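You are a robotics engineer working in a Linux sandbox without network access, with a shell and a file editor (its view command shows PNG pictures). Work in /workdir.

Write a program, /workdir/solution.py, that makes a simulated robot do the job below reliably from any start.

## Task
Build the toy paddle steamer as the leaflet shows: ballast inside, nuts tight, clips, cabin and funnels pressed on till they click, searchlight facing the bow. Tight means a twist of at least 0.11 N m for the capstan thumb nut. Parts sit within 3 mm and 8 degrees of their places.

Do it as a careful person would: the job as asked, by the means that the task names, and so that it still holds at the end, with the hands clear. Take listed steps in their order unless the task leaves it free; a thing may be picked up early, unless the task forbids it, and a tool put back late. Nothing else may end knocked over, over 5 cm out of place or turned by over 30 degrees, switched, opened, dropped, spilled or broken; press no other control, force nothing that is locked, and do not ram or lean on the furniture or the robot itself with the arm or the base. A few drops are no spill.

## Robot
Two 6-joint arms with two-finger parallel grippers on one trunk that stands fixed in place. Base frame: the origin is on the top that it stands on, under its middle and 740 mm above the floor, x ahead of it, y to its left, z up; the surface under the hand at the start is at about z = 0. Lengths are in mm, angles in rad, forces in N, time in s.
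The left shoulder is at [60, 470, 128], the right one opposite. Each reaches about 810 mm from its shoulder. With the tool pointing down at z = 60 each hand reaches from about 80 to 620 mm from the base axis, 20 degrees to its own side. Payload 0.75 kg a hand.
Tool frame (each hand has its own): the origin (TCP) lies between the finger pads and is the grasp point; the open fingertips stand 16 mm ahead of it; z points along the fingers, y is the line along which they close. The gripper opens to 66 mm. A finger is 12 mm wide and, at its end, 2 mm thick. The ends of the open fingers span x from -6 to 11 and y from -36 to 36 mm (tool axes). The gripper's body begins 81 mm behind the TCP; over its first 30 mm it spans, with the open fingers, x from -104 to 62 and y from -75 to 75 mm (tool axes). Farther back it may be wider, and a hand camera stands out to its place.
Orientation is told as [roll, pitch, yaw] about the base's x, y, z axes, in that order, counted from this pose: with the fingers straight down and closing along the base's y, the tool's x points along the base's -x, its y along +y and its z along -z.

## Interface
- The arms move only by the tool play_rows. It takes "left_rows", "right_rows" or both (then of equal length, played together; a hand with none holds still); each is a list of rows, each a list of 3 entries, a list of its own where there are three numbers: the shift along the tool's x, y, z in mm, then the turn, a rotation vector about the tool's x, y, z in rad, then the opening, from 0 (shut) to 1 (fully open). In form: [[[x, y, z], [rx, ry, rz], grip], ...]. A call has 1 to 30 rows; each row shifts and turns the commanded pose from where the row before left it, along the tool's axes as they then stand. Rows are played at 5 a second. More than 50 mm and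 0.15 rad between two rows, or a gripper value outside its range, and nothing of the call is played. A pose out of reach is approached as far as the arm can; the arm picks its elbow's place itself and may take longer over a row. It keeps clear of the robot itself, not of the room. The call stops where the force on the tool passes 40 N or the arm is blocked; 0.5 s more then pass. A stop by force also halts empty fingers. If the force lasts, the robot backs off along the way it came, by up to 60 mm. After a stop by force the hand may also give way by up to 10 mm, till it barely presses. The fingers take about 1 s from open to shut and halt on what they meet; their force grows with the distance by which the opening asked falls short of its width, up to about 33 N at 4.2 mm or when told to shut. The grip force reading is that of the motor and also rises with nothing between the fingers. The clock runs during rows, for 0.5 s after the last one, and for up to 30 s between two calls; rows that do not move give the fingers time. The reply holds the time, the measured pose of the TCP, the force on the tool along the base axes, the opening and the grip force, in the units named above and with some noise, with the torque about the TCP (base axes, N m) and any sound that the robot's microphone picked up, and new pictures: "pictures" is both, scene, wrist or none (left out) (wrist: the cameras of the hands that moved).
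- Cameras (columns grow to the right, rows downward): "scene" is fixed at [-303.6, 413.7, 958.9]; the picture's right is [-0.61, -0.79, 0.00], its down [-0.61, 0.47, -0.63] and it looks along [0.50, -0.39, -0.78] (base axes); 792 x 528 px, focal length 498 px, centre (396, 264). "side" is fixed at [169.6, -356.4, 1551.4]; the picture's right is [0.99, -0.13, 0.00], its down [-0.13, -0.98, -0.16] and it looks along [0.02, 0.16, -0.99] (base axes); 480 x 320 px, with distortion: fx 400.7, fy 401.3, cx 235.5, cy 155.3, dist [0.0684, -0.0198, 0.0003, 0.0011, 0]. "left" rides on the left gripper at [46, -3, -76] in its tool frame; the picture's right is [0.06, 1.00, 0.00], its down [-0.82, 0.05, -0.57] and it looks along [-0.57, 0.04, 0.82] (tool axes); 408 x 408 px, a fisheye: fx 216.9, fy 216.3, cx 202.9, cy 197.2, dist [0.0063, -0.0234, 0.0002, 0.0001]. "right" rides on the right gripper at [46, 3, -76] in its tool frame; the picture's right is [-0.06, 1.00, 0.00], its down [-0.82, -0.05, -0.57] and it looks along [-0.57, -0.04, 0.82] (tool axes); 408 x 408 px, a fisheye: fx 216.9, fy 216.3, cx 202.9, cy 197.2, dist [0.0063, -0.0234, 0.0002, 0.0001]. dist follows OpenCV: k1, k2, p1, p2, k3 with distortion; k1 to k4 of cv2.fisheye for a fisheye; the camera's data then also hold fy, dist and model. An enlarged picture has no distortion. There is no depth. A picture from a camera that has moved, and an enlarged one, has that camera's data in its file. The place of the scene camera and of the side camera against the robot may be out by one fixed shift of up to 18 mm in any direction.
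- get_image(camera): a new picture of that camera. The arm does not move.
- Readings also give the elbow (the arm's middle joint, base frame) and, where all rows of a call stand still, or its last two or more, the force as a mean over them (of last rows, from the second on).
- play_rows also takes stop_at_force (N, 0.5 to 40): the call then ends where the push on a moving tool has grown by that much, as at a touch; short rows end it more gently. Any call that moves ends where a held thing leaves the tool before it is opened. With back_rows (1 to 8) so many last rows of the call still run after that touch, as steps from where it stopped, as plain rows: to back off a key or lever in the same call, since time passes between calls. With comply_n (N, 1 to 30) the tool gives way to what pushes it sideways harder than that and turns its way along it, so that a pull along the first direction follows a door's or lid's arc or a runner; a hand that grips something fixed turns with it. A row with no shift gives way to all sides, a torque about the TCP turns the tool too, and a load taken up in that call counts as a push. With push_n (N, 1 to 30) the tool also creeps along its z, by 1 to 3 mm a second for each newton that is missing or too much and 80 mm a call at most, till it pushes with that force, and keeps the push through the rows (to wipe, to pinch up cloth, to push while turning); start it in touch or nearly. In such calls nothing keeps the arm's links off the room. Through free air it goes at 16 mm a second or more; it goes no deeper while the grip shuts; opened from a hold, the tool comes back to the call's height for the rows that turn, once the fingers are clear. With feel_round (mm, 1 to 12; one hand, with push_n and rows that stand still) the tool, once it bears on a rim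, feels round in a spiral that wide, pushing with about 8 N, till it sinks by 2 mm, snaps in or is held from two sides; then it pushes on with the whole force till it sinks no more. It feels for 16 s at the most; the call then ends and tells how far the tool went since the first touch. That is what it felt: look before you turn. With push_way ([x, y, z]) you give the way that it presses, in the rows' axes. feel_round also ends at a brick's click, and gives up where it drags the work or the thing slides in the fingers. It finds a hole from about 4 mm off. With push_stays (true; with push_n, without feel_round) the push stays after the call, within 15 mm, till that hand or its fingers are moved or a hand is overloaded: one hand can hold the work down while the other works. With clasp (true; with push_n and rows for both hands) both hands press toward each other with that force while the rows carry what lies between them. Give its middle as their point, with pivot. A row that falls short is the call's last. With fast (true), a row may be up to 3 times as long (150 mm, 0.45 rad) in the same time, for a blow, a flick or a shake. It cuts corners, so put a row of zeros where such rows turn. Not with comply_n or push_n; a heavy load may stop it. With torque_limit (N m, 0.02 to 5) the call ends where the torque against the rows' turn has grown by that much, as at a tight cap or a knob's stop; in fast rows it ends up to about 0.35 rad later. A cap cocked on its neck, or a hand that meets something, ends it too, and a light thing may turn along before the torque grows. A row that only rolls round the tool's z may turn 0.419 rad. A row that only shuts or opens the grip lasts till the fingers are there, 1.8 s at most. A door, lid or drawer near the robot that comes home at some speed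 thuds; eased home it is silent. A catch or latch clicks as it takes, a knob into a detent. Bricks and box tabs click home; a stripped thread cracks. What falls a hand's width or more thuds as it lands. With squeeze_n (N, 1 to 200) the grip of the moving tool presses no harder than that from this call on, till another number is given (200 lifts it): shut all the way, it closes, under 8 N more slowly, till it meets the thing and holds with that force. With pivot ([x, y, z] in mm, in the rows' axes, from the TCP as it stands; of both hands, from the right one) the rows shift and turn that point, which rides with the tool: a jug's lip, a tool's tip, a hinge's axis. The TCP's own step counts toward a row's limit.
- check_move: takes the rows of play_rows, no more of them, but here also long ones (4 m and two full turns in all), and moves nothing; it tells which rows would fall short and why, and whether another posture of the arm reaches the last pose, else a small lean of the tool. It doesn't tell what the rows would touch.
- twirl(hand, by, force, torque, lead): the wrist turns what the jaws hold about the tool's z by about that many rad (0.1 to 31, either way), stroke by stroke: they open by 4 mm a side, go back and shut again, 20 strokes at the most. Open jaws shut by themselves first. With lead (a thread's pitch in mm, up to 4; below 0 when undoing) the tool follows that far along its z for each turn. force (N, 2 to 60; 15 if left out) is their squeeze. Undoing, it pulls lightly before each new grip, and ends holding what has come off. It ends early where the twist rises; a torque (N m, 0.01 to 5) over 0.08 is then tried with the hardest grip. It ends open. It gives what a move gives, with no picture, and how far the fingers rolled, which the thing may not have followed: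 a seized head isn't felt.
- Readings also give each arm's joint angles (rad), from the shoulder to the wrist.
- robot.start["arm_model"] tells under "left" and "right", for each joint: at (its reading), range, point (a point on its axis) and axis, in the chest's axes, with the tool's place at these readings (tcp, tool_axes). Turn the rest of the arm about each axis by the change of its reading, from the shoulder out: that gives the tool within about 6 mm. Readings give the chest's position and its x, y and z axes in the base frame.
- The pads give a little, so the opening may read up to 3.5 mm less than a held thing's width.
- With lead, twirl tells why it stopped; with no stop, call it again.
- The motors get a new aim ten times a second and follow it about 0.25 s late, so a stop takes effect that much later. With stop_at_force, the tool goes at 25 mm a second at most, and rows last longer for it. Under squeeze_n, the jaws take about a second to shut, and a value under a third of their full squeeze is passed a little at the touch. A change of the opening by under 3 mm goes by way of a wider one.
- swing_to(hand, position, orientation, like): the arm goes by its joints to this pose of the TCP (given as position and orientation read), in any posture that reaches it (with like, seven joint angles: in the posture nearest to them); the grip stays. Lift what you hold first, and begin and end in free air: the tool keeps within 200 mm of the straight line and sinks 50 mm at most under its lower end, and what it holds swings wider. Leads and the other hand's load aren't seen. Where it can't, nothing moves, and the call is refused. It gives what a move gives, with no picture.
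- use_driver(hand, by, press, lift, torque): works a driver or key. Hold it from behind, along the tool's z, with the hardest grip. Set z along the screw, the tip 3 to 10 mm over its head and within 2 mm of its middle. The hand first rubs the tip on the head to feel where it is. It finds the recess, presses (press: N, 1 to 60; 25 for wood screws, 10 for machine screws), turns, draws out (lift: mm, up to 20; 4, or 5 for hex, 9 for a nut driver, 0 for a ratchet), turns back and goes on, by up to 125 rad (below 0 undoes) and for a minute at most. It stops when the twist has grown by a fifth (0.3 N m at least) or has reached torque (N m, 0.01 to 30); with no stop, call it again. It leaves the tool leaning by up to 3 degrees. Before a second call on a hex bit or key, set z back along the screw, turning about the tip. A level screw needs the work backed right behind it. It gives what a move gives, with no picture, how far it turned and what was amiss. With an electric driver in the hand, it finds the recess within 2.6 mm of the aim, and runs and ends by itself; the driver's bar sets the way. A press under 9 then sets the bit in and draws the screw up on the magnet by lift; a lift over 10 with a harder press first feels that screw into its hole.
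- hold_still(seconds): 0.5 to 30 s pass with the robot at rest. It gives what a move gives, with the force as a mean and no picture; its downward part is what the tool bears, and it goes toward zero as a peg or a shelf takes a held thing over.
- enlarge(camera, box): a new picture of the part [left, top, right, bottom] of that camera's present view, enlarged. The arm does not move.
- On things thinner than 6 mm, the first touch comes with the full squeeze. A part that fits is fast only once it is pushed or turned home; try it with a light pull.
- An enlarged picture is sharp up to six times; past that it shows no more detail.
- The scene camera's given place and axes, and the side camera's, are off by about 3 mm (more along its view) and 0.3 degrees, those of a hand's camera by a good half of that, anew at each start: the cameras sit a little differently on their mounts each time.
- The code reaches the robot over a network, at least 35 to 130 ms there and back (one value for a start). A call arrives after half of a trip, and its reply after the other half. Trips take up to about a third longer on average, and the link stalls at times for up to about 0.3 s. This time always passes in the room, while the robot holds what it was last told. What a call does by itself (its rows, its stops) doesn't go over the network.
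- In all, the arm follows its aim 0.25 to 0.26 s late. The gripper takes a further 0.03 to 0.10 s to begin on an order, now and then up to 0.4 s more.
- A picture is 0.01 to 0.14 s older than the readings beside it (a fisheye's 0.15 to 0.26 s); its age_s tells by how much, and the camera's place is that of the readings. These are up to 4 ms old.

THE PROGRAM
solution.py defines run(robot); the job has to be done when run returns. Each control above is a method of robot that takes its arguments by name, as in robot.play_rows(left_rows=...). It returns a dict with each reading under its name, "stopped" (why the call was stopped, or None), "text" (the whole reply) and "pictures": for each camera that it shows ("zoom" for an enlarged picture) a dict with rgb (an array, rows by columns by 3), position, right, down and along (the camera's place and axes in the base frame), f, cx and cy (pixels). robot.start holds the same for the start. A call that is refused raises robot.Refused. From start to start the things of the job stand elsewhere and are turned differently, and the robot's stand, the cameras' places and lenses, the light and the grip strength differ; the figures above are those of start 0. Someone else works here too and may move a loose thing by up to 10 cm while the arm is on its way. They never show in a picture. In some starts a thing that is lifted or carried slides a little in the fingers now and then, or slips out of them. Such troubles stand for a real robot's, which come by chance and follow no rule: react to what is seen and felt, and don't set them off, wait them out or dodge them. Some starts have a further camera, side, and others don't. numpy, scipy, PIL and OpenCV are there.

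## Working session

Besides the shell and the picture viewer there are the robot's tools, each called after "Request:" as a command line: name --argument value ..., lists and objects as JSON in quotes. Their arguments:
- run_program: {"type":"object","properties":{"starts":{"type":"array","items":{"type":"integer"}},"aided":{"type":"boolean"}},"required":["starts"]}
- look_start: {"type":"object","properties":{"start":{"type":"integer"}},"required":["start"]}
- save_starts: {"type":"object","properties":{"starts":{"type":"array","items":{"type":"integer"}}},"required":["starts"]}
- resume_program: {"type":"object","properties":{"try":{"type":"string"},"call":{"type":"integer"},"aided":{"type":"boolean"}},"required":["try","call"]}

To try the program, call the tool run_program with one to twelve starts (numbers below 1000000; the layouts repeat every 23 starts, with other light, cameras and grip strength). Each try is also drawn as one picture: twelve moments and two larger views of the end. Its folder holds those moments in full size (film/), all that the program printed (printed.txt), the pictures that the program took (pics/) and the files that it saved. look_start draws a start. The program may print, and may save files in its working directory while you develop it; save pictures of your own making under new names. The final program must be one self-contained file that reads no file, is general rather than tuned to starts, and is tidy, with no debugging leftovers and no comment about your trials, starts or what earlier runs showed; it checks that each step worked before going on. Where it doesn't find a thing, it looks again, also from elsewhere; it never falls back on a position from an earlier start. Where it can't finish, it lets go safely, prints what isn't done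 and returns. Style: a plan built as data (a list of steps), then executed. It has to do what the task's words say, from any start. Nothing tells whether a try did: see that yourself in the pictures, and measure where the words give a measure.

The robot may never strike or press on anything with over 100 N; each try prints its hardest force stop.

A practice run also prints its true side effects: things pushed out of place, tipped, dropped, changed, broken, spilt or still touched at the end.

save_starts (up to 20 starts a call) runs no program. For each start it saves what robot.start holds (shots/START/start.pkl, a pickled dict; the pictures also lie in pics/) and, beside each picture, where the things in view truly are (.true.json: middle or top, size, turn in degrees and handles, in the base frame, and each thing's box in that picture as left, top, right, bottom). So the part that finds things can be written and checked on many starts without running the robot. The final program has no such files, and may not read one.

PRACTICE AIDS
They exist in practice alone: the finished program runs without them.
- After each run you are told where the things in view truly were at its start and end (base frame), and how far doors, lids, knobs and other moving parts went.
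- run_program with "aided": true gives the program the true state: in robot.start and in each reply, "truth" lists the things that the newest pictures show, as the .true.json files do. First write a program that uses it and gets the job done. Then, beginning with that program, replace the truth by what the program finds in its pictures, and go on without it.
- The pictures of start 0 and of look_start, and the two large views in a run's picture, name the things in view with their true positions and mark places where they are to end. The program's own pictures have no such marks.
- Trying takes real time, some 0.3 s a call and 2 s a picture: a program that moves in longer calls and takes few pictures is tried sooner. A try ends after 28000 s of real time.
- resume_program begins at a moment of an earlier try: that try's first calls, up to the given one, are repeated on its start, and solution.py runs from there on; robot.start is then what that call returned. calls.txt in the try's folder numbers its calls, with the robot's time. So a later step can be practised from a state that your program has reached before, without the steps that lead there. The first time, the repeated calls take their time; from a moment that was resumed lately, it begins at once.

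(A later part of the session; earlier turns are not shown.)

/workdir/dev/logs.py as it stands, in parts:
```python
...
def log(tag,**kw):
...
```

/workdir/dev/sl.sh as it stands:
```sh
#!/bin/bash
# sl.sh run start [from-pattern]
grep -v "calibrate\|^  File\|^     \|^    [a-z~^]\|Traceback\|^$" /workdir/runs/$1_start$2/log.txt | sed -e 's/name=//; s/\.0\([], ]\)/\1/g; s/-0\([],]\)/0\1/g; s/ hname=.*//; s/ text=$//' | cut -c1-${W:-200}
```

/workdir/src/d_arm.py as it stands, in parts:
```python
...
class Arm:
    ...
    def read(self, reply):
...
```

Request:
run_program --starts '[80,66,51,52,55,60,64,67,68,69,70,71]'

```text
start 80: the program ran to its end; ended at 1549 s after 1055 calls; force stops 0; side effects: none; picture: runs/029_start80/film.png
truly, at the start (base frame, mm): toy boat hull middle [317.0, -86.0, 29.0], turned -92.0 degrees; ballast weight middle [430.0, -40.0, 8.0], turned -87.0 degrees; paddle wheel middle [173.0, 337.0, 29.0], turned -69.0 degrees; boat deck middle [440.0, 263.0, 15.0], turned -90.0 degrees; life ring middle [250.0, -317.0, 15.0], turned -90.0 degrees; life ring middle [250.0, -381.0, 15.0], turned -90.0 degrees; wheelhouse middle [356.0, -611.0, 14.0], turned 108.0 degrees; wheelhouse roof middle [597.0, -502.0, 11.0], turned 79.0 degrees; searchlight middle [587.0, -328.0, 16.0], turned -149.0 degrees; funnel crown middle [292.0, -384.0, 11.0], turned -113.0 degrees; funnel crown middle [169.0, -178.0, 7.0], turned 45.0 degrees; mast middle [390.0, -509.0, 56.0], turned -90.0 degrees; lookout basket middle [277.0, -516.0, 11.0], turned 109.0 degrees; pennant middle [175.0, -362.0, 9.0], turned 89.0 degrees; bearing clip middle [151.0, 139.0, 8.0], turned -134.0 degrees; bearing clip middle [487.0, 29.0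, 8.0], turned 129.0 degrees
truly, at the end (base frame, mm): toy boat hull middle [316.0, -88.0, 29.0], turned -89.0 degrees; ballast weight middle [316.0, -104.0, 16.0], turned -89.0 degrees; paddle wheel middle [314.0, 46.0, 36.0], turned 91.0 degrees; boat deck middle [316.0, -128.0, 51.0], turned -90.0 degrees; life ring middle [281.0, -19.0, 48.0], turned -47.0 degrees; life ring middle [350.0, -19.0, 48.0], turned -31.0 degrees; wheelhouse middle [315.0, -71.0, 92.0], turned -180.0 degrees; wheelhouse roof middle [315.0, -71.0, 111.0], turned -180.0 degrees; searchlight middle [315.0, -72.0, 127.0], turned -89.0 degrees; funnel crown middle [299.0, -135.0, 151.0], turned -82.0 degrees; funnel crown middle [333.0, -134.0, 151.0], turned 23.0 degrees; mast middle [316.0, -234.0, 96.0], turned -37.0 degrees; lookout basket middle [316.0, -234.0, 101.0], turned -164.0 degrees; pennant middle [317.0, -222.0, 134.0], turned -93.0 degrees; bearing clip middle [362.0, 47.0, 40.0], turned -87.0 degrees; bearing clip middle [268.0, 46.0, 40.0], turned 91.0 degrees
done; unheard 0 snaps 5 pops 0
cpu 63 mem 247

start 66: the program ran to its end; ended at 1679 s after 1050 calls; force stops 0; side effects: none; picture: runs/029_start66/film.png
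truly, at the start (base frame, mm): toy boat hull middle [275.0, 75.0, 29.0], turned -90.0 degrees; ballast weight middle [-9.0, 285.0, 8.0], turned -81.0 degrees; paddle wheel middle [139.0, 153.0, 29.0], turned 155.0 degrees; boat deck middle [386.0, 431.0, 15.0], turned -90.0 degrees; life ring middle [200.0, -167.0, 15.0], turned -90.0 degrees; life ring middle [200.0, -231.0, 15.0], turned -90.0 degrees; wheelhouse middle [506.0, -214.0, 14.0], turned -157.0 degrees; wheelhouse roof middle [244.0, -337.0, 15.0], turned 97.0 degrees; searchlight middle [173.0, -370.0, 20.0], turned -46.0 degrees; funnel crown middle [437.0, 37.0, 7.0], turned 120.0 degrees; funnel crown middle [373.0, 17.0, 7.0], turned -104.0 degrees; mast middle [340.0, -359.0, 56.0], turned -90.0 degrees; lookout basket middle [102.0, -187.0, 7.0], turned 115.0 degrees; pennant middle [216.0, -431.0, 9.0], turned -175.0 degrees; bearing clip middle [94.0, 244.0, 8.0], turned -16.0 degrees; bearing clip middle [47.0, 296.0, 8.0], turned -36.0 degrees
truly, at the end (base frame, mm): toy boat hull middle [273.0, 72.0, 29.0], turned -94.0 degrees; ballast weight middle [272.0, 56.0, 16.0], turned -94.0 degrees; paddle wheel middle [282.0, 207.0, 36.0], turned 86.0 degrees; boat deck middle [270.0, 32.0, 51.0], turned -94.0 degrees; life ring middle [242.0, 144.0, 48.0], turned 102.0 degrees; life ring middle [311.0, 139.0, 48.0], turned 64.0 degrees; wheelhouse middle [273.0, 90.0, 92.0], turned -94.0 degrees; wheelhouse roof middle [273.0, 90.0, 111.0], turned -94.0 degrees; searchlight middle [273.0, 90.0, 127.0], turned -95.0 degrees; funnel crown middle [252.0, 27.0, 151.0], turned 109.0 degrees; funnel crown middle [287.0, 25.0, 151.0], turned -176.0 degrees; mast middle [263.0, -74.0, 96.0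], turned -34.0 degrees; lookout basket middle [263.0, -75.0, 101.0], turned 110.0 degrees; pennant middle [264.0, -62.0, 134.0], turned -95.0 degrees; bearing clip middle [329.0, 203.0, 40.0], turned 88.0 degrees; bearing clip middle [235.0, 210.0, 40.0], turned 86.0 degrees
done; unheard 0 snaps 7 pops 2
cpu 67 mem 268

start 51: the program ran to its end; ended at 1708 s after 1134 calls; force stops 0; side effects: none; picture: runs/029_start51/film.png
truly, at the start (base frame, mm): toy boat hull middle [325.0, -25.0, 29.0], turned -90.0 degrees; ballast weight middle [337.0, 271.0, 12.0], turned -88.0 degrees; paddle wheel middle [48.0, 215.0, 29.0], turned -88.0 degrees; boat deck middle [425.0, 330.0, 15.0], turned -88.0 degrees; life ring middle [250.0, -267.0, 15.0], turned -90.0 degrees; life ring middle [250.0, -331.0, 15.0], turned -90.0 degrees; wheelhouse middle [466.0, -120.0, 14.0], turned -164.0 degrees; wheelhouse roof middle [626.0, -360.0, 11.0], turned 108.0 degrees; searchlight middle [288.0, -435.0, 20.0], turned 83.0 degrees; funnel crown middle [361.0, -528.0, 7.0], turned -90.0 degrees; funnel crown middle [462.0, -63.0, 7.0], turned -66.0 degrees; mast middle [390.0, -459.0, 56.0], turned -90.0 degrees; lookout basket middle [638.0, -267.0, 7.0], turned -85.0 degrees; pennant middle [268.0, -544.0, 9.0], turned -163.0 degrees; bearing clip middle [430.0, 81.0, 8.0], turned -21.0 degrees; bearing clip middle [189.0, 50.0, 8.0], turned 112.0 degrees
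truly, at the end (base frame, mm): toy boat hull middle [323.0, -21.0, 29.0], turned -93.0 degrees; ballast weight middle [323.0, -36.0, 16.0], turned 87.0 degrees; paddle wheel middle [329.0, 114.0, 36.0], turned -93.0 degrees; boat deck middle [321.0, -59.0, 51.0], turned -93.0 degrees; life ring middle [361.0, 48.0, 48.0], turned 110.0 degrees; life ring middle [291.0, 51.0, 48.0], turned 143.0 degrees; wheelhouse middle [324.0, -3.0, 92.0], turned 178.0 degrees; wheelhouse roof middle [324.0, -3.0, 111.0], turned -92.0 degrees; searchlight middle [325.0, -2.0, 127.0], turned -92.0 degrees; funnel crown middle [338.0, -67.0, 151.0], turned -55.0 degrees; funnel crown middle [304.0, -66.0, 151.0], turned 65.0 degrees; mast middle [316.0, -166.0, 96.0], turned -39.0 degrees; lookout basket middle [316.0, -166.0, 101.0], turned -56.0 degrees; pennant middle [317.0, -154.0, 134.0], turned -93.0 degrees; bearing clip middle [376.0, 112.0, 40.0], turned 89.0 degrees; bearing clip middle [282.0, 116.0, 40.0], turned -93.0 degrees
done; unheard 0 snaps 5 pops 0
cpu 64 mem 262

start 52: the program ran to its end; ended at 1797 s after 1187 calls; force stops 0; side effects: none; picture: runs/029_start52/film.png
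truly, at the start (base frame, mm): toy boat hull middle [325.0, 25.0, 29.0], turned -90.0 degrees; ballast weight middle [176.0, 140.0, 8.0], turned -60.0 degrees; paddle wheel middle [264.0, 437.0, 33.0], turned 88.0 degrees; boat deck middle [440.0, 363.0, 15.0], turned -90.0 degrees; life ring middle [250.0, -217.0, 15.0], turned -90.0 degrees; life ring middle [250.0, -281.0, 15.0], turned -90.0 degrees; wheelhouse middle [453.0, -505.0, 14.0], turned -32.0 degrees; wheelhouse roof middle [391.0, -334.0, 15.0], turned 5.0 degrees; searchlight middle [267.0, -387.0, 20.0], turned 132.0 degrees; funnel crown middle [71.0, -201.0, 7.0], turned -84.0 degrees; funnel crown middle [227.0, 8.0, 7.0], turned -119.0 degrees; mast middle [390.0, -409.0, 56.0], turned -90.0 degrees; lookout basket middle [118.0, -322.0, 7.0], turned -89.0 degrees; pennant middle [578.0, -249.0, 9.0], turned -13.0 degrees; bearing clip middle [355.0, 320.0, 12.0], turned -178.0 degrees; bearing clip middle [411.0, 188.0, 8.0], turned 53.0 degrees
truly, at the end (base frame, mm): toy boat hull middle [333.0, 30.0, 29.0], turned -94.0 degrees; ballast weight middle [332.0, 15.0, 16.0], turned -94.0 degrees; paddle wheel middle [342.0, 164.0, 36.0], turned 86.0 degrees; boat deck middle [330.0, -9.0, 51.0], turned -94.0 degrees; life ring middle [302.0, 101.0, 48.0], turned 107.0 degrees; life ring middle [371.0, 97.0, 48.0], turned 115.0 degrees; wheelhouse middle [333.0, 47.0, 92.0], turned -93.0 degrees; wheelhouse roof middle [333.0, 48.0, 111.0], turned 177.0 degrees; searchlight middle [333.0, 48.0, 127.0], turned -94.0 degrees; funnel crown middle [347.0, -17.0, 151.0], turned -101.0 degrees; funnel crown middle [313.0, -15.0, 151.0], turned -116.0 degrees; mast middle [323.0, -116.0,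 96.0], turned -47.0 degrees; lookout basket middle [324.0, -116.0, 101.0], turned 31.0 degrees; pennant middle [324.0, -104.0, 134.0], turned -94.0 degrees; bearing clip middle [388.0, 161.0, 40.0], turned -92.0 degrees; bearing clip middle [294.0, 168.0, 40.0], turned 86.0 degrees
done; unheard 0 snaps 6 pops 1
cpu 80 mem 239

start 55: the program ran to its end; ended at 1640 s after 1101 calls; force stops 0; side effects: none; picture: runs/029_start55/film.png
truly, at the start (base frame, mm): toy boat hull middle [325.0, 75.0, 29.0], turned -90.0 degrees; ballast weight middle [540.0, 363.0, 8.0], turned -121.0 degrees; paddle wheel middle [324.0, 502.0, 33.0], turned -7.0 degrees; boat deck middle [440.0, 413.0, 15.0], turned -90.0 degrees; life ring middle [250.0, -167.0, 15.0], turned -90.0 degrees; life ring middle [250.0, -231.0, 15.0], turned -90.0 degrees; wheelhouse middle [594.0, -342.0, 14.0], turned -76.0 degrees; wheelhouse roof middle [241.0, -302.0, 15.0], turned -17.0 degrees; searchlight middle [225.0, -89.0, 16.0], turned -133.0 degrees; funnel crown middle [228.0, 64.0, 7.0], turned 138.0 degrees; funnel crown middle [485.0, -239.0, 11.0], turned 128.0 degrees; mast middle [390.0, -359.0, 56.0], turned -90.0 degrees; lookout basket middle [145.0, -59.0, 7.0], turned -75.0 degrees; pennant middle [151.0, -210.0, 9.0], turned -178.0 degrees; bearing clip middle [185.0, 165.0, 8.0], turned 171.0 degrees; bearing clip middle [341.0, 397.0, 12.0], turned -80.0 degrees
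truly, at the end (base frame, mm): toy boat hull middle [320.0, 74.0, 29.0], turned -91.0 degrees; ballast weight middle [320.0, 59.0, 16.0], turned -91.0 degrees; paddle wheel middle [322.0, 210.0, 36.0], turned -91.0 degrees; boat deck middle [319.0, 35.0, 51.0], turned -91.0 degrees; life ring middle [356.0, 144.0, 48.0], turned 61.0 degrees; life ring middle [286.0, 144.0, 48.0], turned 61.0 degrees; wheelhouse middle [320.0, 92.0, 92.0], turned 89.0 degrees; wheelhouse roof middle [320.0, 92.0, 111.0], turned -91.0 degrees; searchlight middle [319.0, 91.0, 127.0], turned -90.0 degrees; funnel crown middle [336.0, 28.0, 151.0], turned 52.0 degrees; funnel crown middle [302.0, 28.0, 151.0], turned -23.0 degrees; mast middle [318.0, -72.0, 96.0], turned -48.0 degrees; lookout basket middle [317.0, -72.0, 101.0], turned -109.0 degrees; pennant middle [319.0, -60.0, 134.0], turned -93.0 degrees; bearing clip middle [275.0, 210.0, 40.0], turned -89.0 degrees; bearing clip middle [369.0, 209.0, 40.0], turned -89.0 degrees
done; unheard 0 snaps 5 pops 0
cpu 60 mem 264

start 60: the program ran to its end; ended at 1955 s after 1253 calls; force stops 0; side effects: none; picture: runs/029_start60/film.png
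truly, at the start (base frame, mm): toy boat hull middle [317.0, -65.0, 29.0], turned -87.0 degrees; ballast weight middle [455.0, 11.0, 8.0], turned 22.0 degrees; paddle wheel middle [307.0, 274.0, 33.0], turned 5.0 degrees; boat deck middle [440.0, 263.0, 15.0], turned -90.0 degrees; life ring middle [250.0, -317.0, 15.0], turned -90.0 degrees; life ring middle [250.0, -381.0, 15.0], turned -90.0 degrees; wheelhouse middle [605.0, -344.0, 14.0], turned 159.0 degrees; wheelhouse roof middle [175.0, -557.0, 11.0], turned -107.0 degrees; searchlight middle [247.0, -435.0, 20.0], turned 141.0 degrees; funnel crown middle [115.0, -36.0, 7.0], turned -20.0 degrees; funnel crown middle [328.0, -457.0, 13.0], turned -155.0 degrees; mast middle [390.0, -509.0, 56.0], turned -90.0 degrees; lookout basket middle [138.0, -275.0, 7.0], turned -76.0 degrees; pennant middle [290.0, -592.0, 9.0], turned -57.0 degrees; bearing clip middle [207.0, 218.0, 11.0], turned 37.0 degrees; bearing clip middle [326.0, 463.0, 8.0], turned -4.0 degrees
truly, at the end (base frame, mm): toy boat hull middle [320.0, -71.0, 29.0], turned -89.0 degrees; ballast weight middle [320.0, -86.0, 16.0], turned 92.0 degrees; paddle wheel middle [316.0, 63.0, 36.0], turned 92.0 degrees; boat deck middle [321.0, -111.0, 51.0], turned -88.0 degrees; life ring middle [283.0, -3.0, 48.0], turned -38.0 degrees; life ring middle [353.0, -1.0, 48.0], turned 154.0 degrees; wheelhouse middle [320.0, -55.0, 92.0], turned -89.0 degrees; wheelhouse roof middle [320.0, -55.0, 111.0], turned 1.0 degrees; searchlight middle [319.0, -55.0, 127.0], turned -89.0 degrees; funnel crown middle [304.0, -118.0, 151.0], turned 9.0 degrees; funnel crown middle [338.0, -118.0, 151.0], turned -24.0 degrees; mast middle [324.0, -218.0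, 96.0], turned -10.0 degrees; lookout basket middle [325.0, -218.0, 101.0], turned -165.0 degrees; pennant middle [324.0, -206.0, 134.0], turned -88.0 degrees; bearing clip middle [363.0, 65.0, 40.0], turned 94.0 degrees; bearing clip middle [269.0, 62.0, 40.0], turned 93.0 degrees
done; unheard 0 snaps 7 pops 2
cpu 83 mem 232

start 64: the program ran to its end; ended at 1919 s after 1221 calls; force stops 0; side effects: none; picture: runs/029_start64/film.png
truly, at the start (base frame, mm): toy boat hull middle [350.0, 21.0, 29.0], turned -87.0 degrees; ballast weight middle [342.0, 421.0, 12.0], turned -79.0 degrees; paddle wheel middle [102.0, 271.0, 29.0], turned -165.0 degrees; boat deck middle [440.0, 363.0, 15.0], turned -90.0 degrees; life ring middle [250.0, -217.0, 15.0], turned -90.0 degrees; life ring middle [250.0, -281.0, 15.0], turned -90.0 degrees; wheelhouse middle [486.0, -128.0, 14.0], turned -68.0 degrees; wheelhouse roof middle [558.0, -302.0, 11.0], turned -37.0 degrees; searchlight middle [585.0, -411.0, 16.0], turned 102.0 degrees; funnel crown middle [450.0, -70.0, 7.0], turned 107.0 degrees; funnel crown middle [190.0, -13.0, 7.0], turned 66.0 degrees; mast middle [390.0, -409.0, 56.0], turned -90.0 degrees; lookout basket middle [93.0, -212.0, 7.0], turned 46.0 degrees; pennant middle [160.0, -313.0, 9.0], turned 22.0 degrees; bearing clip middle [464.0, 173.0, 8.0], turned -31.0 degrees; bearing clip middle [445.0, 95.0, 8.0], turned -74.0 degrees
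truly, at the end (base frame, mm): toy boat hull middle [353.0, 23.0, 29.0], turned -89.0 degrees; ballast weight middle [353.0, 7.0, 16.0], turned 91.0 degrees; paddle wheel middle [349.0, 157.0, 36.0], turned 92.0 degrees; boat deck middle [354.0, -17.0, 51.0], turned -88.0 degrees; life ring middle [316.0, 91.0, 48.0], turned 118.0 degrees; life ring middle [385.0, 93.0, 48.0], turned 135.0 degrees; wheelhouse middle [352.0, 40.0, 92.0], turned 1.0 degrees; wheelhouse roof middle [352.0, 41.0, 111.0], turned 1.0 degrees; searchlight middle [351.0, 41.0, 127.0], turned -88.0 degrees; funnel crown middle [337.0, -24.0, 151.0], turned -21.0 degrees; funnel crown middle [371.0, -24.0, 151.0], turned 38.0 degrees; mast middle [357.0, -124.0, 96.0], turned -59.0 degrees; lookout basket middle [357.0, -124.0, 101.0], turned 44.0 degrees; pennant middle [357.0, -112.0, 134.0], turned -89.0 degrees; bearing clip middle [303.0, 156.0, 40.0], turned 94.0 degrees; bearing clip middle [397.0, 159.0, 40.0], turned -87.0 degrees
done; unheard 0 snaps 6 pops 1
cpu 81 mem 259

start 67: the program ran to its end; ended at 1733 s after 1132 calls; force stops 0; side effects: none; picture: runs/029_start67/film.png
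truly, at the start (base frame, mm): toy boat hull middle [284.0, 22.0, 29.0], turned 179.0 degrees; ballast weight middle [294.0, 181.0, 12.0], turned 111.0 degrees; paddle wheel middle [237.0, 338.0, 33.0], turned -90.0 degrees; boat deck middle [390.0, 263.0, 15.0], turned -90.0 degrees; life ring middle [200.0, -317.0, 15.0], turned -90.0 degrees; life ring middle [200.0, -381.0, 15.0], turned -90.0 degrees; wheelhouse middle [328.0, -598.0, 14.0], turned 76.0 degrees; wheelhouse roof middle [554.0, -357.0, 11.0], turned -132.0 degrees; searchlight middle [247.0, -485.0, 20.0], turned 39.0 degrees; funnel crown middle [489.0, -325.0, 7.0], turned -71.0 degrees; funnel crown middle [369.0, -449.0, 11.0], turned 118.0 degrees; mast middle [340.0, -509.0, 56.0], turned -90.0 degrees; lookout basket middle [77.0, -308.0, 7.0], turned -152.0 degrees; pennant middle [282.0, -201.0, 9.0], turned -68.0 degrees; bearing clip middle [228.0, 254.0, 12.0], turned 65.0 degrees; bearing clip middle [269.0, -89.0, 8.0], turned -28.0 degrees
truly, at the end (base frame, mm): toy boat hull middle [267.0, 29.0, 29.0], turned 179.0 degrees; ballast weight middle [252.0, 30.0, 16.0], turned 179.0 degrees; paddle wheel middle [402.0, 27.0, 36.0], turned 179.0 degrees; boat deck middle [228.0, 29.0, 51.0], turned 179.0 degrees; life ring middle [337.0, 62.0, 48.0], turned 134.0 degrees; life ring middle [336.0, -7.0, 48.0], turned -121.0 degrees; wheelhouse middle [285.0, 29.0, 92.0], turned -1.0 degrees; wheelhouse roof middle [286.0, 29.0, 111.0], turned 179.0 degrees; searchlight middle [286.0, 30.0, 127.0], turned -180.0 degrees; funnel crown middle [222.0, 47.0, 151.0], turned -83.0 degrees; funnel crown middle [220.0, 13.0, 151.0], turned -171.0 degrees; mast middle [121.0, 31.0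, 96.0], turned -1.0 degrees; lookout basket middle [121.0, 31.0, 101.0], turned -136.0 degrees; pennant middle [133.0, 31.0, 134.0], turned 178.0 degrees; bearing clip middle [403.0, 74.0, 40.0], turned 179.0 degrees; bearing clip middle [401.0, -20.0, 40.0], turned -1.0 degrees
done; unheard 0 snaps 6 pops 1
cpu 66 mem 246

start 68: the program ran to its end; ended at 1581 s after 1049 calls; force stops 0; side effects: none; picture: runs/029_start68/film.png
truly, at the start (base frame, mm): toy boat hull middle [326.0, -38.0, 29.0], turned -90.0 degrees; ballast weight middle [310.0, 317.0, 12.0], turned -2.0 degrees; paddle wheel middle [167.0, 299.0, 29.0], turned -117.0 degrees; boat deck middle [440.0, 313.0, 15.0], turned -90.0 degrees; life ring middle [250.0, -267.0, 15.0], turned -90.0 degrees; life ring middle [250.0, -331.0, 15.0], turned -90.0 degrees; wheelhouse middle [521.0, -586.0, 14.0], turned 131.0 degrees; wheelhouse roof middle [314.0, -564.0, 11.0], turned 133.0 degrees; searchlight middle [92.0, -345.0, 16.0], turned -105.0 degrees; funnel crown middle [156.0, -12.0, 7.0], turned 148.0 degrees; funnel crown middle [216.0, 12.0, 7.0], turned 97.0 degrees; mast middle [390.0, -459.0, 56.0], turned -90.0 degrees; lookout basket middle [452.0, -550.0, 7.0], turned 166.0 degrees; pennant middle [566.0, -416.0, 9.0], turned -124.0 degrees; bearing clip middle [219.0, 136.0, 8.0], turned 81.0 degrees; bearing clip middle [196.0, -125.0, 8.0], turned -163.0 degrees
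truly, at the end (base frame, mm): toy boat hull middle [320.0, -30.0, 29.0], turned -89.0 degrees; ballast weight middle [320.0, -45.0, 16.0], turned -90.0 degrees; paddle wheel middle [318.0, 105.0, 36.0], turned -90.0 degrees; boat deck middle [320.0, -69.0, 51.0], turned -90.0 degrees; life ring middle [354.0, 41.0, 48.0], turned -55.0 degrees; life ring middle [284.0, 40.0, 48.0], turned -22.0 degrees; wheelhouse middle [319.0, -11.0, 92.0], turned 0.0 degrees; wheelhouse roof middle [319.0, -11.0, 111.0], turned -89.0 degrees; searchlight middle [318.0, -11.0, 127.0], turned -89.0 degrees; funnel crown middle [337.0, -76.0, 151.0], turned 127.0 degrees; funnel crown middle [303.0, -75.0, 151.0], turned 97.0 degrees; mast middle [321.0, -176.0, 96.0], turned -52.0 degrees; lookout basket middle [321.0, -175.0, 101.0], turned -113.0 degrees; pennant middle [321.0, -163.0, 134.0], turned -89.0 degrees; bearing clip middle [366.0, 105.0, 40.0], turned 93.0 degrees; bearing clip middle [272.0, 104.0, 40.0], turned -89.0 degrees
done; unheard 0 snaps 5 pops 0
cpu 65 mem 272

start 69: the program ran to its end; ended at 1669 s after 1107 calls; force stops 0; side effects: none; picture: runs/029_start69/film.png
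truly, at the start (base frame, mm): toy boat hull middle [275.0, -75.0, 29.0], turned -90.0 degrees; ballast weight middle [410.0, 42.0, 8.0], turned 124.0 degrees; paddle wheel middle [270.0, 329.0, 33.0], turned 33.0 degrees; boat deck middle [390.0, 263.0, 15.0], turned -90.0 degrees; life ring middle [200.0, -317.0, 15.0], turned -90.0 degrees; life ring middle [200.0, -381.0, 15.0], turned -90.0 degrees; wheelhouse middle [400.0, -594.0, 14.0], turned -145.0 degrees; wheelhouse roof middle [249.0, -512.0, 15.0], turned 83.0 degrees; searchlight middle [131.0, -44.0, 16.0], turned 170.0 degrees; funnel crown middle [522.0, -451.0, 7.0], turned -162.0 degrees; funnel crown middle [383.0, -176.0, 7.0], turned -23.0 degrees; mast middle [340.0, -509.0, 56.0], turned -90.0 degrees; lookout basket middle [540.0, -507.0, 7.0], turned 8.0 degrees; pennant middle [279.0, -422.0, 13.0], turned 176.0 degrees; bearing clip middle [297.0, 175.0, 12.0], turned 65.0 degrees; bearing clip middle [72.0, 133.0, 8.0], turned -103.0 degrees
truly, at the end (base frame, mm): toy boat hull middle [273.0, -66.0, 29.0], turned -88.0 degrees; ballast weight middle [274.0, -80.0, 16.0], turned 92.0 degrees; paddle wheel middle [267.0, 70.0, 36.0], turned -88.0 degrees; boat deck middle [275.0, -104.0, 51.0], turned -88.0 degrees; life ring middle [236.0, 4.0, 48.0], turned -43.0 degrees; life ring middle [306.0, 6.0, 48.0], turned -28.0 degrees; wheelhouse middle [272.0, -47.0, 92.0], turned 2.0 degrees; wheelhouse roof middle [272.0, -47.0, 111.0], turned 2.0 degrees; searchlight middle [272.0, -47.0, 127.0], turned -87.0 degrees; funnel crown middle [258.0, -111.0, 151.0], turned -171.0 degrees; funnel crown middle [292.0, -110.0, 151.0], turned -6.0 degrees; mast middle [279.0, -211.0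, 96.0], turned -28.0 degrees; lookout basket middle [279.0, -211.0, 101.0], turned 10.0 degrees; pennant middle [278.0, -199.0, 134.0], turned -88.0 degrees; bearing clip middle [315.0, 71.0, 40.0], turned 94.0 degrees; bearing clip middle [221.0, 67.0, 40.0], turned -85.0 degrees
done; unheard 0 snaps 6 pops 1
cpu 86 mem 263

start 70: the program ran to its end; ended at 1524 s after 1022 calls; force stops 0; side effects: none; picture: runs/029_start70/film.png
truly, at the start (base frame, mm): toy boat hull middle [318.0, 21.0, 29.0], turned -89.0 degrees; ballast weight middle [264.0, 302.0, 12.0], turned 160.0 degrees; paddle wheel middle [116.0, 178.0, 29.0], turned -149.0 degrees; boat deck middle [440.0, 363.0, 15.0], turned -90.0 degrees; life ring middle [250.0, -217.0, 15.0], turned -90.0 degrees; life ring middle [250.0, -281.0, 15.0], turned -90.0 degrees; wheelhouse middle [427.0, -112.0, 14.0], turned -125.0 degrees; wheelhouse roof middle [456.0, -389.0, 15.0], turned -54.0 degrees; searchlight middle [560.0, -273.0, 16.0], turned 15.0 degrees; funnel crown middle [428.0, 19.0, 7.0], turned 174.0 degrees; funnel crown middle [147.0, -117.0, 7.0], turned -54.0 degrees; mast middle [390.0, -409.0, 56.0], turned -90.0 degrees; lookout basket middle [559.0, -428.0, 7.0], turned -95.0 degrees; pennant middle [86.0, -217.0, 9.0], turned -82.0 degrees; bearing clip middle [112.0, -18.0, 8.0], turned -36.0 degrees; bearing clip middle [577.0, 306.0, 8.0], turned -71.0 degrees
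truly, at the end (base frame, mm): toy boat hull middle [323.0, 10.0, 29.0], turned -92.0 degrees; ballast weight middle [323.0, -6.0, 16.0], turned 89.0 degrees; paddle wheel middle [327.0, 144.0, 36.0], turned -92.0 degrees; boat deck middle [322.0, -29.0, 51.0], turned -92.0 degrees; life ring middle [291.0, 81.0, 48.0], turned 116.0 degrees; life ring middle [360.0, 78.0, 48.0], turned 116.0 degrees; wheelhouse middle [323.0, 27.0, 92.0], turned -92.0 degrees; wheelhouse roof middle [324.0, 27.0, 111.0], turned 178.0 degrees; searchlight middle [324.0, 27.0, 127.0], turned -93.0 degrees; funnel crown middle [304.0, -36.0, 151.0], turned -100.0 degrees; funnel crown middle [338.0, -37.0, 151.0], turned 170.0 degrees; mast middle [318.0, -136.0, 96.0], turned -46.0 degrees; lookout basket middle [318.0, -136.0, 101.0], turned -10.0 degrees; pennant middle [318.0, -124.0, 134.0], turned -92.0 degrees; bearing clip middle [374.0, 143.0, 40.0], turned 90.0 degrees; bearing clip middle [280.0, 146.0, 40.0], turned -92.0 degrees
done; unheard 0 snaps 6 pops 1
cpu 63 mem 260

start 71: the program ran to its end; ended at 1725 s after 1075 calls; force stops 0; side effects: none; picture: runs/029_start71/film.png
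truly, at the start (base frame, mm): toy boat hull middle [342.0, 37.0, 29.0], turned -85.0 degrees; ballast weight middle [119.0, 199.0, 8.0], turned -45.0 degrees; paddle wheel middle [324.0, 327.0, 33.0], turned -155.0 degrees; boat deck middle [440.0, 363.0, 15.0], turned -90.0 degrees; life ring middle [250.0, -217.0, 15.0], turned -90.0 degrees; life ring middle [250.0, -281.0, 15.0], turned -90.0 degrees; wheelhouse middle [484.0, -113.0, 14.0], turned 69.0 degrees; wheelhouse roof middle [596.0, -255.0, 11.0], turned -35.0 degrees; searchlight middle [394.0, -324.0, 20.0], turned 40.0 degrees; funnel crown middle [471.0, -382.0, 11.0], turned 25.0 degrees; funnel crown middle [191.0, -60.0, 7.0], turned 31.0 degrees; mast middle [390.0, -409.0, 56.0], turned -90.0 degrees; lookout basket middle [614.0, -328.0, 7.0], turned 137.0 degrees; pennant middle [359.0, -497.0, 9.0], turned -169.0 degrees; bearing clip middle [71.0, 302.0, 8.0], turned 153.0 degrees; bearing clip middle [288.0, 501.0, 10.0], turned -97.0 degrees
truly, at the end (base frame, mm): toy boat hull middle [348.0, 38.0, 29.0], turned -92.0 degrees; ballast weight middle [348.0, 23.0, 16.0], turned -92.0 degrees; paddle wheel middle [354.0, 173.0, 36.0], turned 88.0 degrees; boat deck middle [347.0, -1.0, 51.0], turned -93.0 degrees; life ring middle [316.0, 109.0, 48.0], turned 111.0 degrees; life ring middle [386.0, 106.0, 48.0], turned 96.0 degrees; wheelhouse middle [349.0, 56.0, 92.0], turned 87.0 degrees; wheelhouse roof middle [348.0, 56.0, 111.0], turned -3.0 degrees; searchlight middle [348.0, 56.0, 127.0], turned -92.0 degrees; funnel crown middle [330.0, -7.0, 151.0], turned -85.0 degrees; funnel crown middle [363.0, -8.0, 151.0], turned 35.0 degrees; mast middle [342.0, -108.0, 96.0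], turned -46.0 degrees; lookout basket middle [342.0, -108.0, 101.0], turned -54.0 degrees; pennant middle [343.0, -96.0, 134.0], turned -93.0 degrees; bearing clip middle [306.0, 174.0, 40.0], turned -92.0 degrees; bearing clip middle [400.0, 171.0, 40.0], turned -92.0 degrees
done; unheard 0 snaps 6 pops 1
cpu 61 mem 244
```

```bash
cd /workdir; ls runs | tail -3; for s in 80 66 51 52 55 60 64 67 68 69 70 71; do W=170 dev/sl.sh 029 $s | awk -v s=$s '/== step/{st=$3":"$4} /trouble|STOPPED|out of reach| route /{print s, st, $0}' | sed 's/approached as far as the arm can//' | cut -c1-150; done; python3 dev/st.py 029 2>&1 | awk '/^[0-9]/{h=$0;next} {n=gsub(/\|t/,"|t"); if(n>2) print h, $0}' | sed 's/S\[[^]]*\]/S/g; s/ e[-0-9.\/]*//g; s/st[0-9.]*\[[^]]*\]//g' | cut -c1-330
```

```text
029_start70
029_start71
029_start80
80 12:wheelhouse #293 t1125 c769 route spare=-1.85 start=[-0.47,0.22,1.89,0.01,1.01,-0.78] goal=[1,0.6,1.08,0.01,1.45,-0.6] side=right
80 19:pennant #413 t1493 c1016 trouble what=Trouble('the pennant does not sit')
66  #26 t111 c66 route spare=-12.87 start=[0.36,-0.13,1.81,0.24,1.55,1.13] goal=[1.82,-0.51,2.02,0,1.64,-2.89] side=left
66  #27 t111 c66 route spare=-9.33 start=[0.36,-0.13,1.81,0.24,1.55,1.13] goal=[1.83,-0.53,2.19,0,1.48,-2.88] side=left
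66 8:bow #179 t746 c468 trouble what=Missing('the nut is not where it was')
66 15:roof #341 t1382 c869 route spare=-0.81 start=[0.88,0.09,2.15,-0.27,1.16,-0.66] goal=[1.16,0.82,0.73,0.12,1.25,2.8] side=right
51 12:wheelhouse #300 t1150 c765 route spare=-0.23 start=[0.72,0.89,0.85,0,1.42,-1.11] goal=[1.06,0.89,0.6,0.01,1.66,-0.47] side=right
51 13:port #316 t1189 c791 trouble what=Balked('the hand does not get to the crown')
52 12:wheelhouse #347 t1305 c862 route spare=-0.56 start=[1.07,0.84,0.54,0,1.78,0.87] goal=[-0.13,0.49,1.47,0.08,1.34,0.39] side=right
52 12:wheelhouse #351 t1323 c872 route spare=-2.89 start=[-0.13,0.5,1.52,0.06,1.27,0.41] goal=[1.06,0.95,0.49,0.08,1.54,2.7] side=right
52 15:roof #398 t1456 c962 route spare=-1.18 start=[0.6,0.41,1.71,-0.36,1.23,2.23] goal=[1.04,0.82,0.72,0.18,1.29,-0.5] side=right
52 19:pennant #490 t1744 c1148 trouble what=Trouble('the pennant does not sit')
55 7:stern #145 t461 c295 trouble what=Missing('the nut is not where it was')
55 15:roof #348 t1283 c856 route spare=-4.38 start=[0.51,0.19,2.04,0.27,1.17,0.66] goal=[1.08,1.01,0.39,0.16,1.43,2.66] side=right
60 0:paddle #33 t145 c80 trouble what=Missing('the paddle wheel is not where it was')
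60 15:roof #409 t1513 c986 route spare=-1.02 start=[-0.55,-0.22,2.39,-0.03,1.12,-0.27] goal=[1.06,0.84,0.66,-0.1,1.79,-0.56] side=right
60 16:mast #422 t1543 c1006 trouble what=Missing('the mast is not where it was')
60 16:mast #444 t1636 c1072 route spare=-2.07 start=[-1.89,0.16,1.53,0.06,1.71,0.07] goal=[-1.66,0.14,1.48,0,1.52,-2.44] side=left
64 0:paddle #41 t198 c100 trouble what=Missing('the paddle wheel is not where it was')
64 15:roof #424 t1647 c1047 route spare=-1.09 start=[0.23,0.69,1.28,0.33,0.87,-0.88] goal=[0.97,0.87,0.63,0.21,1.34,-0.65] side=right
68  #0 t0 c0 route spare=-0.74 start=[0,0.13,1.53,0,1.49,0] goal=[-0.04,-0.18,1.58,0,1.74,-0.04] side=left
68 12:wheelhouse #308 t1176 c776 route spare=-0.73 start=[1.01,0.6,0.96,0,1.63,0.72] goal=[-0.19,0.73,1.09,-0.15,1.43,2.26] side=right
68 12:wheelhouse #312 t1195 c786 route spare=-1.4 start=[-0.2,0.74,1.13,-0.13,1.38,2.26] goal=[1.02,0.69,0.95,0.1,1.35,-0.6] side=right
68 15:roof #359 t1336 c880 route spare=-3.08 start=[-0.37,0.1,2.1,0,0.94,0.46] goal=[1.05,0.83,0.68,0.02,1.63,-0.52] side=right
69 3:starboard #83 t307 c180 trouble what=Missing('the clip is not where it was')
69 3:starboard #99 t368 c228 route spare=-14.15 start=[-1.16,0.13,1.58,-0.08,1.68,-0.37] goal=[-1.91,0.2,1.42,0,1.52,0.84] side=left
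69 8:bow #226 t816 c538 route spare=-8.66 start=[-0.04,-0.21,1.57,-0.01,1.74,-0.04] goal=[-1.58,0.06,2.05,-0.01,1.21,-0.02] side=left
69 8:bow #230 t833 c548 route spare=-3.65 start=[-1.58,0.09,2.07,-0.01,1.16,-0.08] goal=[-1.41,0.7,1.19,-0.1,1.39,-0.61] side=left
69 15:roof    TEXT right hand out of reach, : row 1 (row 1: joint 6 at its end (1 is at the shoulder); short by 8 mm and 0.017 rad) play_rows 942
70 15:roof #353 t1295 c873 route spare=-2.16 start=[0.25,0.58,1.44,-0.07,1.29,-0.36] goal=[1.05,0.85,0.64,0.09,1.49,2.65] side=right
71 15:roof #368 t1504 c937 route spare=-1.82 start=[0.29,0.82,1.05,0.27,0.98,2.36] goal=[0.99,0.87,0.65,0.2,1.31,2.6] side=right
71 18:basket #409 t1614 c1010 route spare=-3.07 start=[1.02,0.87,0.58,0.13,1.41,2.78] goal=[0.31,1.13,0.4,-0.2,1.63,1.88] side=right
71 18:basket #413 t1635 c1020 route spare=-0.75 start=[0.3,1.19,0.35,-0.18,1.68,1.95] goal=[0.89,0.42,1.2,0.02,1.35,-0.11] side=right
4 deck    60 L8/20  |t5:0.4 (-1.8,0.1,0) (-2.5,-0.1,1) (-3.1,-1.2,1)  |t5:0.4 (0.6,0.4,-7) (-0.5,-0.5,-8) (-1.2,-0.7,-6)  |t8:0.2 (1.1,0.6,-11) p1.1 S
7 stern nut    67 L0/0 |t6:0.4 (1.7,-0.1,1) (2.9,0.6,1) (4.6,2.4,2) |t4:0.6 (1.8,-0.9,1) (3.5,-0.1,1) (2.4,-0.2,2) |t3:0.3 (0.0,-0.4,-0) (0.3,0.2,-7) p7.1 T[0.09, 0.14, 0.2, 0.21, 0.27] S
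7 stern nut    69 R8/0 |t5:0.0 (1.5,0.1,1) (3.4,0.1,1) (6.4,0.1,2) |t3:0.4 (2.7,0.0,1) (3.5,0.2,1) (2.9,-0.4,1) |t1:0.4 (-1.9,0.1,-7) p7.0 T[0.07, 0.11, 0.17, 0.23, 0.28] S
8 bow nut    52 L8/0> R0/0 |t9:1.9 (1.4,0.4,1) (2.4,0.1,1) (3.4,-0.1,1) |t9:1.3 (0.9,0.3,1) (1.1,0.5,0) (1.6,1.2,1) |t2:0.4 (0.3,0.0,-7) p7.1 T[0.3, 0.31, 0.28] S
8 bow nut    69 L9/10> R0/0 |t3:0.2 (1.3,0.9,1) (2.7,0.4,1) (3.2,1.0,2) |t5:0.6 (1.8,0.5,-0) (2.7,0.2,-0) (3.4,-0.7,1) |t4:0.4 (-0.0,0.3,0) (0.5,1.0,-6) p7.9 T[0.07, 0.07, 0.26, 0.27, 0.29] S
8 bow nut    70 L8/0> R0/0 |t9:0.8 (2.0,-0.2,1) (1.8,0.0,1) (1.2,0.7,1) |t3:0.3 (2.3,0.3,1) (2.2,0.4,0) (3.2,0.3,1) |t6:0.3 (-1.0,0.4,-7) p6.7 T[0.06, 0.15, 0.19, 0.24, 0.29] S
17 searchlight    55 L1/-10 |t5:0.2 (-0.4,-0.1,-6) p7.0 p7.0 |t2:0.5 (1.7,-0.0,2) (-0.3,-0.7,-4) (-1.0,-0.7,-4) |t6:0.2 (-0.9,-0.1,-5) p5.4 p5.5 FB |t4:0.5 (-0.8,-0.2,-5) p5.2 p5.0 S S
```

```bash
cd /workdir; python3 - <<'E'
import re,glob,numpy as np
for run in ('026','028','029'):
    G,A,D,TW=[],[],[],[]
    for f in glob.glob(f'runs/{run}_start*/log.txt'):
        L=open(f).read()
        G+=[np.array(m.split(','),float)[:3] for m in re.findall(r' grip .*? miss=\[(.*?)\]',L)]
        A+=[float(m) for m in re.findall(r' trim .*above=([-\d.]+)',L)]
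        TW+=[np.array(m.split(','),float) for m in re.findall(r' tight .*twists=\[(.*?)\]',L)]
    G,A=np.array(G),np.array(A)
    print(run,len(G),'grip xy',np.percentile(np.hypot(G[:,0],G[:,1]),[50,95,100]).round(1),'z',np.percentile(abs(G[:,2]),[50,95,100]).round(1),'trims',len(A),'above',np.percentile(A,[0,5,50,95,100]).round(1),'nuts',len(TW),'3rd highest twist min',min(np.sort(t[-5:])[-3] for t in TW))
E
```

```text
026 254 grip xy [0.6 1.9 6.2] z [ 0.4  3.2 38.6] trims 250 above [-2.2  2.7  4.9  9.6 16.1] nuts 23 3rd highest twist min 0.16
028 273 grip xy [0.6 2.  2.7] z [0.4 2.2 3.3] trims 270 above [-1.3  2.3  4.8  7.8 10.6] nuts 24 3rd highest twist min 0.16
029 260 grip xy [0.6 1.3 1.9] z [0.4 1.2 1.8] trims 268 above [-1.9  2.4  4.8  7.7  9.5] nuts 24 3rd highest twist min 0.16
```

```bash
cd /workdir && ls && wc -l src/*.py && cat dev/build.py && ls bak | tail -3
```

```text
__pycache__
bak
dev
pics
runs
shots
solution.py
src
start0
   211 src/a_geometry.py
   187 src/b_models.py
   379 src/c_vision.py
   351 src/d_arm.py
   121 src/e_search.py
   274 src/f_bench.py
    64 src/g_survey.py
   343 src/h_job.py
   575 src/i_build.py
    48 src/j_plan.py
  2553 total
import sys,glob,re
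# usage: build.py final | build.py [extra dev files...]
final=sys.argv[1:]==['final']
s=''.join(open(f).read() for f in sorted(glob.glob('/workdir/src/*.py')))
if final: s=''.join(l for l in s.splitlines(True) if not l.rstrip().endswith('# dev'))
else: s+=''.join('\n\n'+open(f).read() for f in sys.argv[1:])
compile(s,'solution.py','exec');open('/workdir/solution.py','w').write(s);print(len(s.splitlines()),'lines')
src_026.tgz
src_028.tgz
src_029.tgz
```

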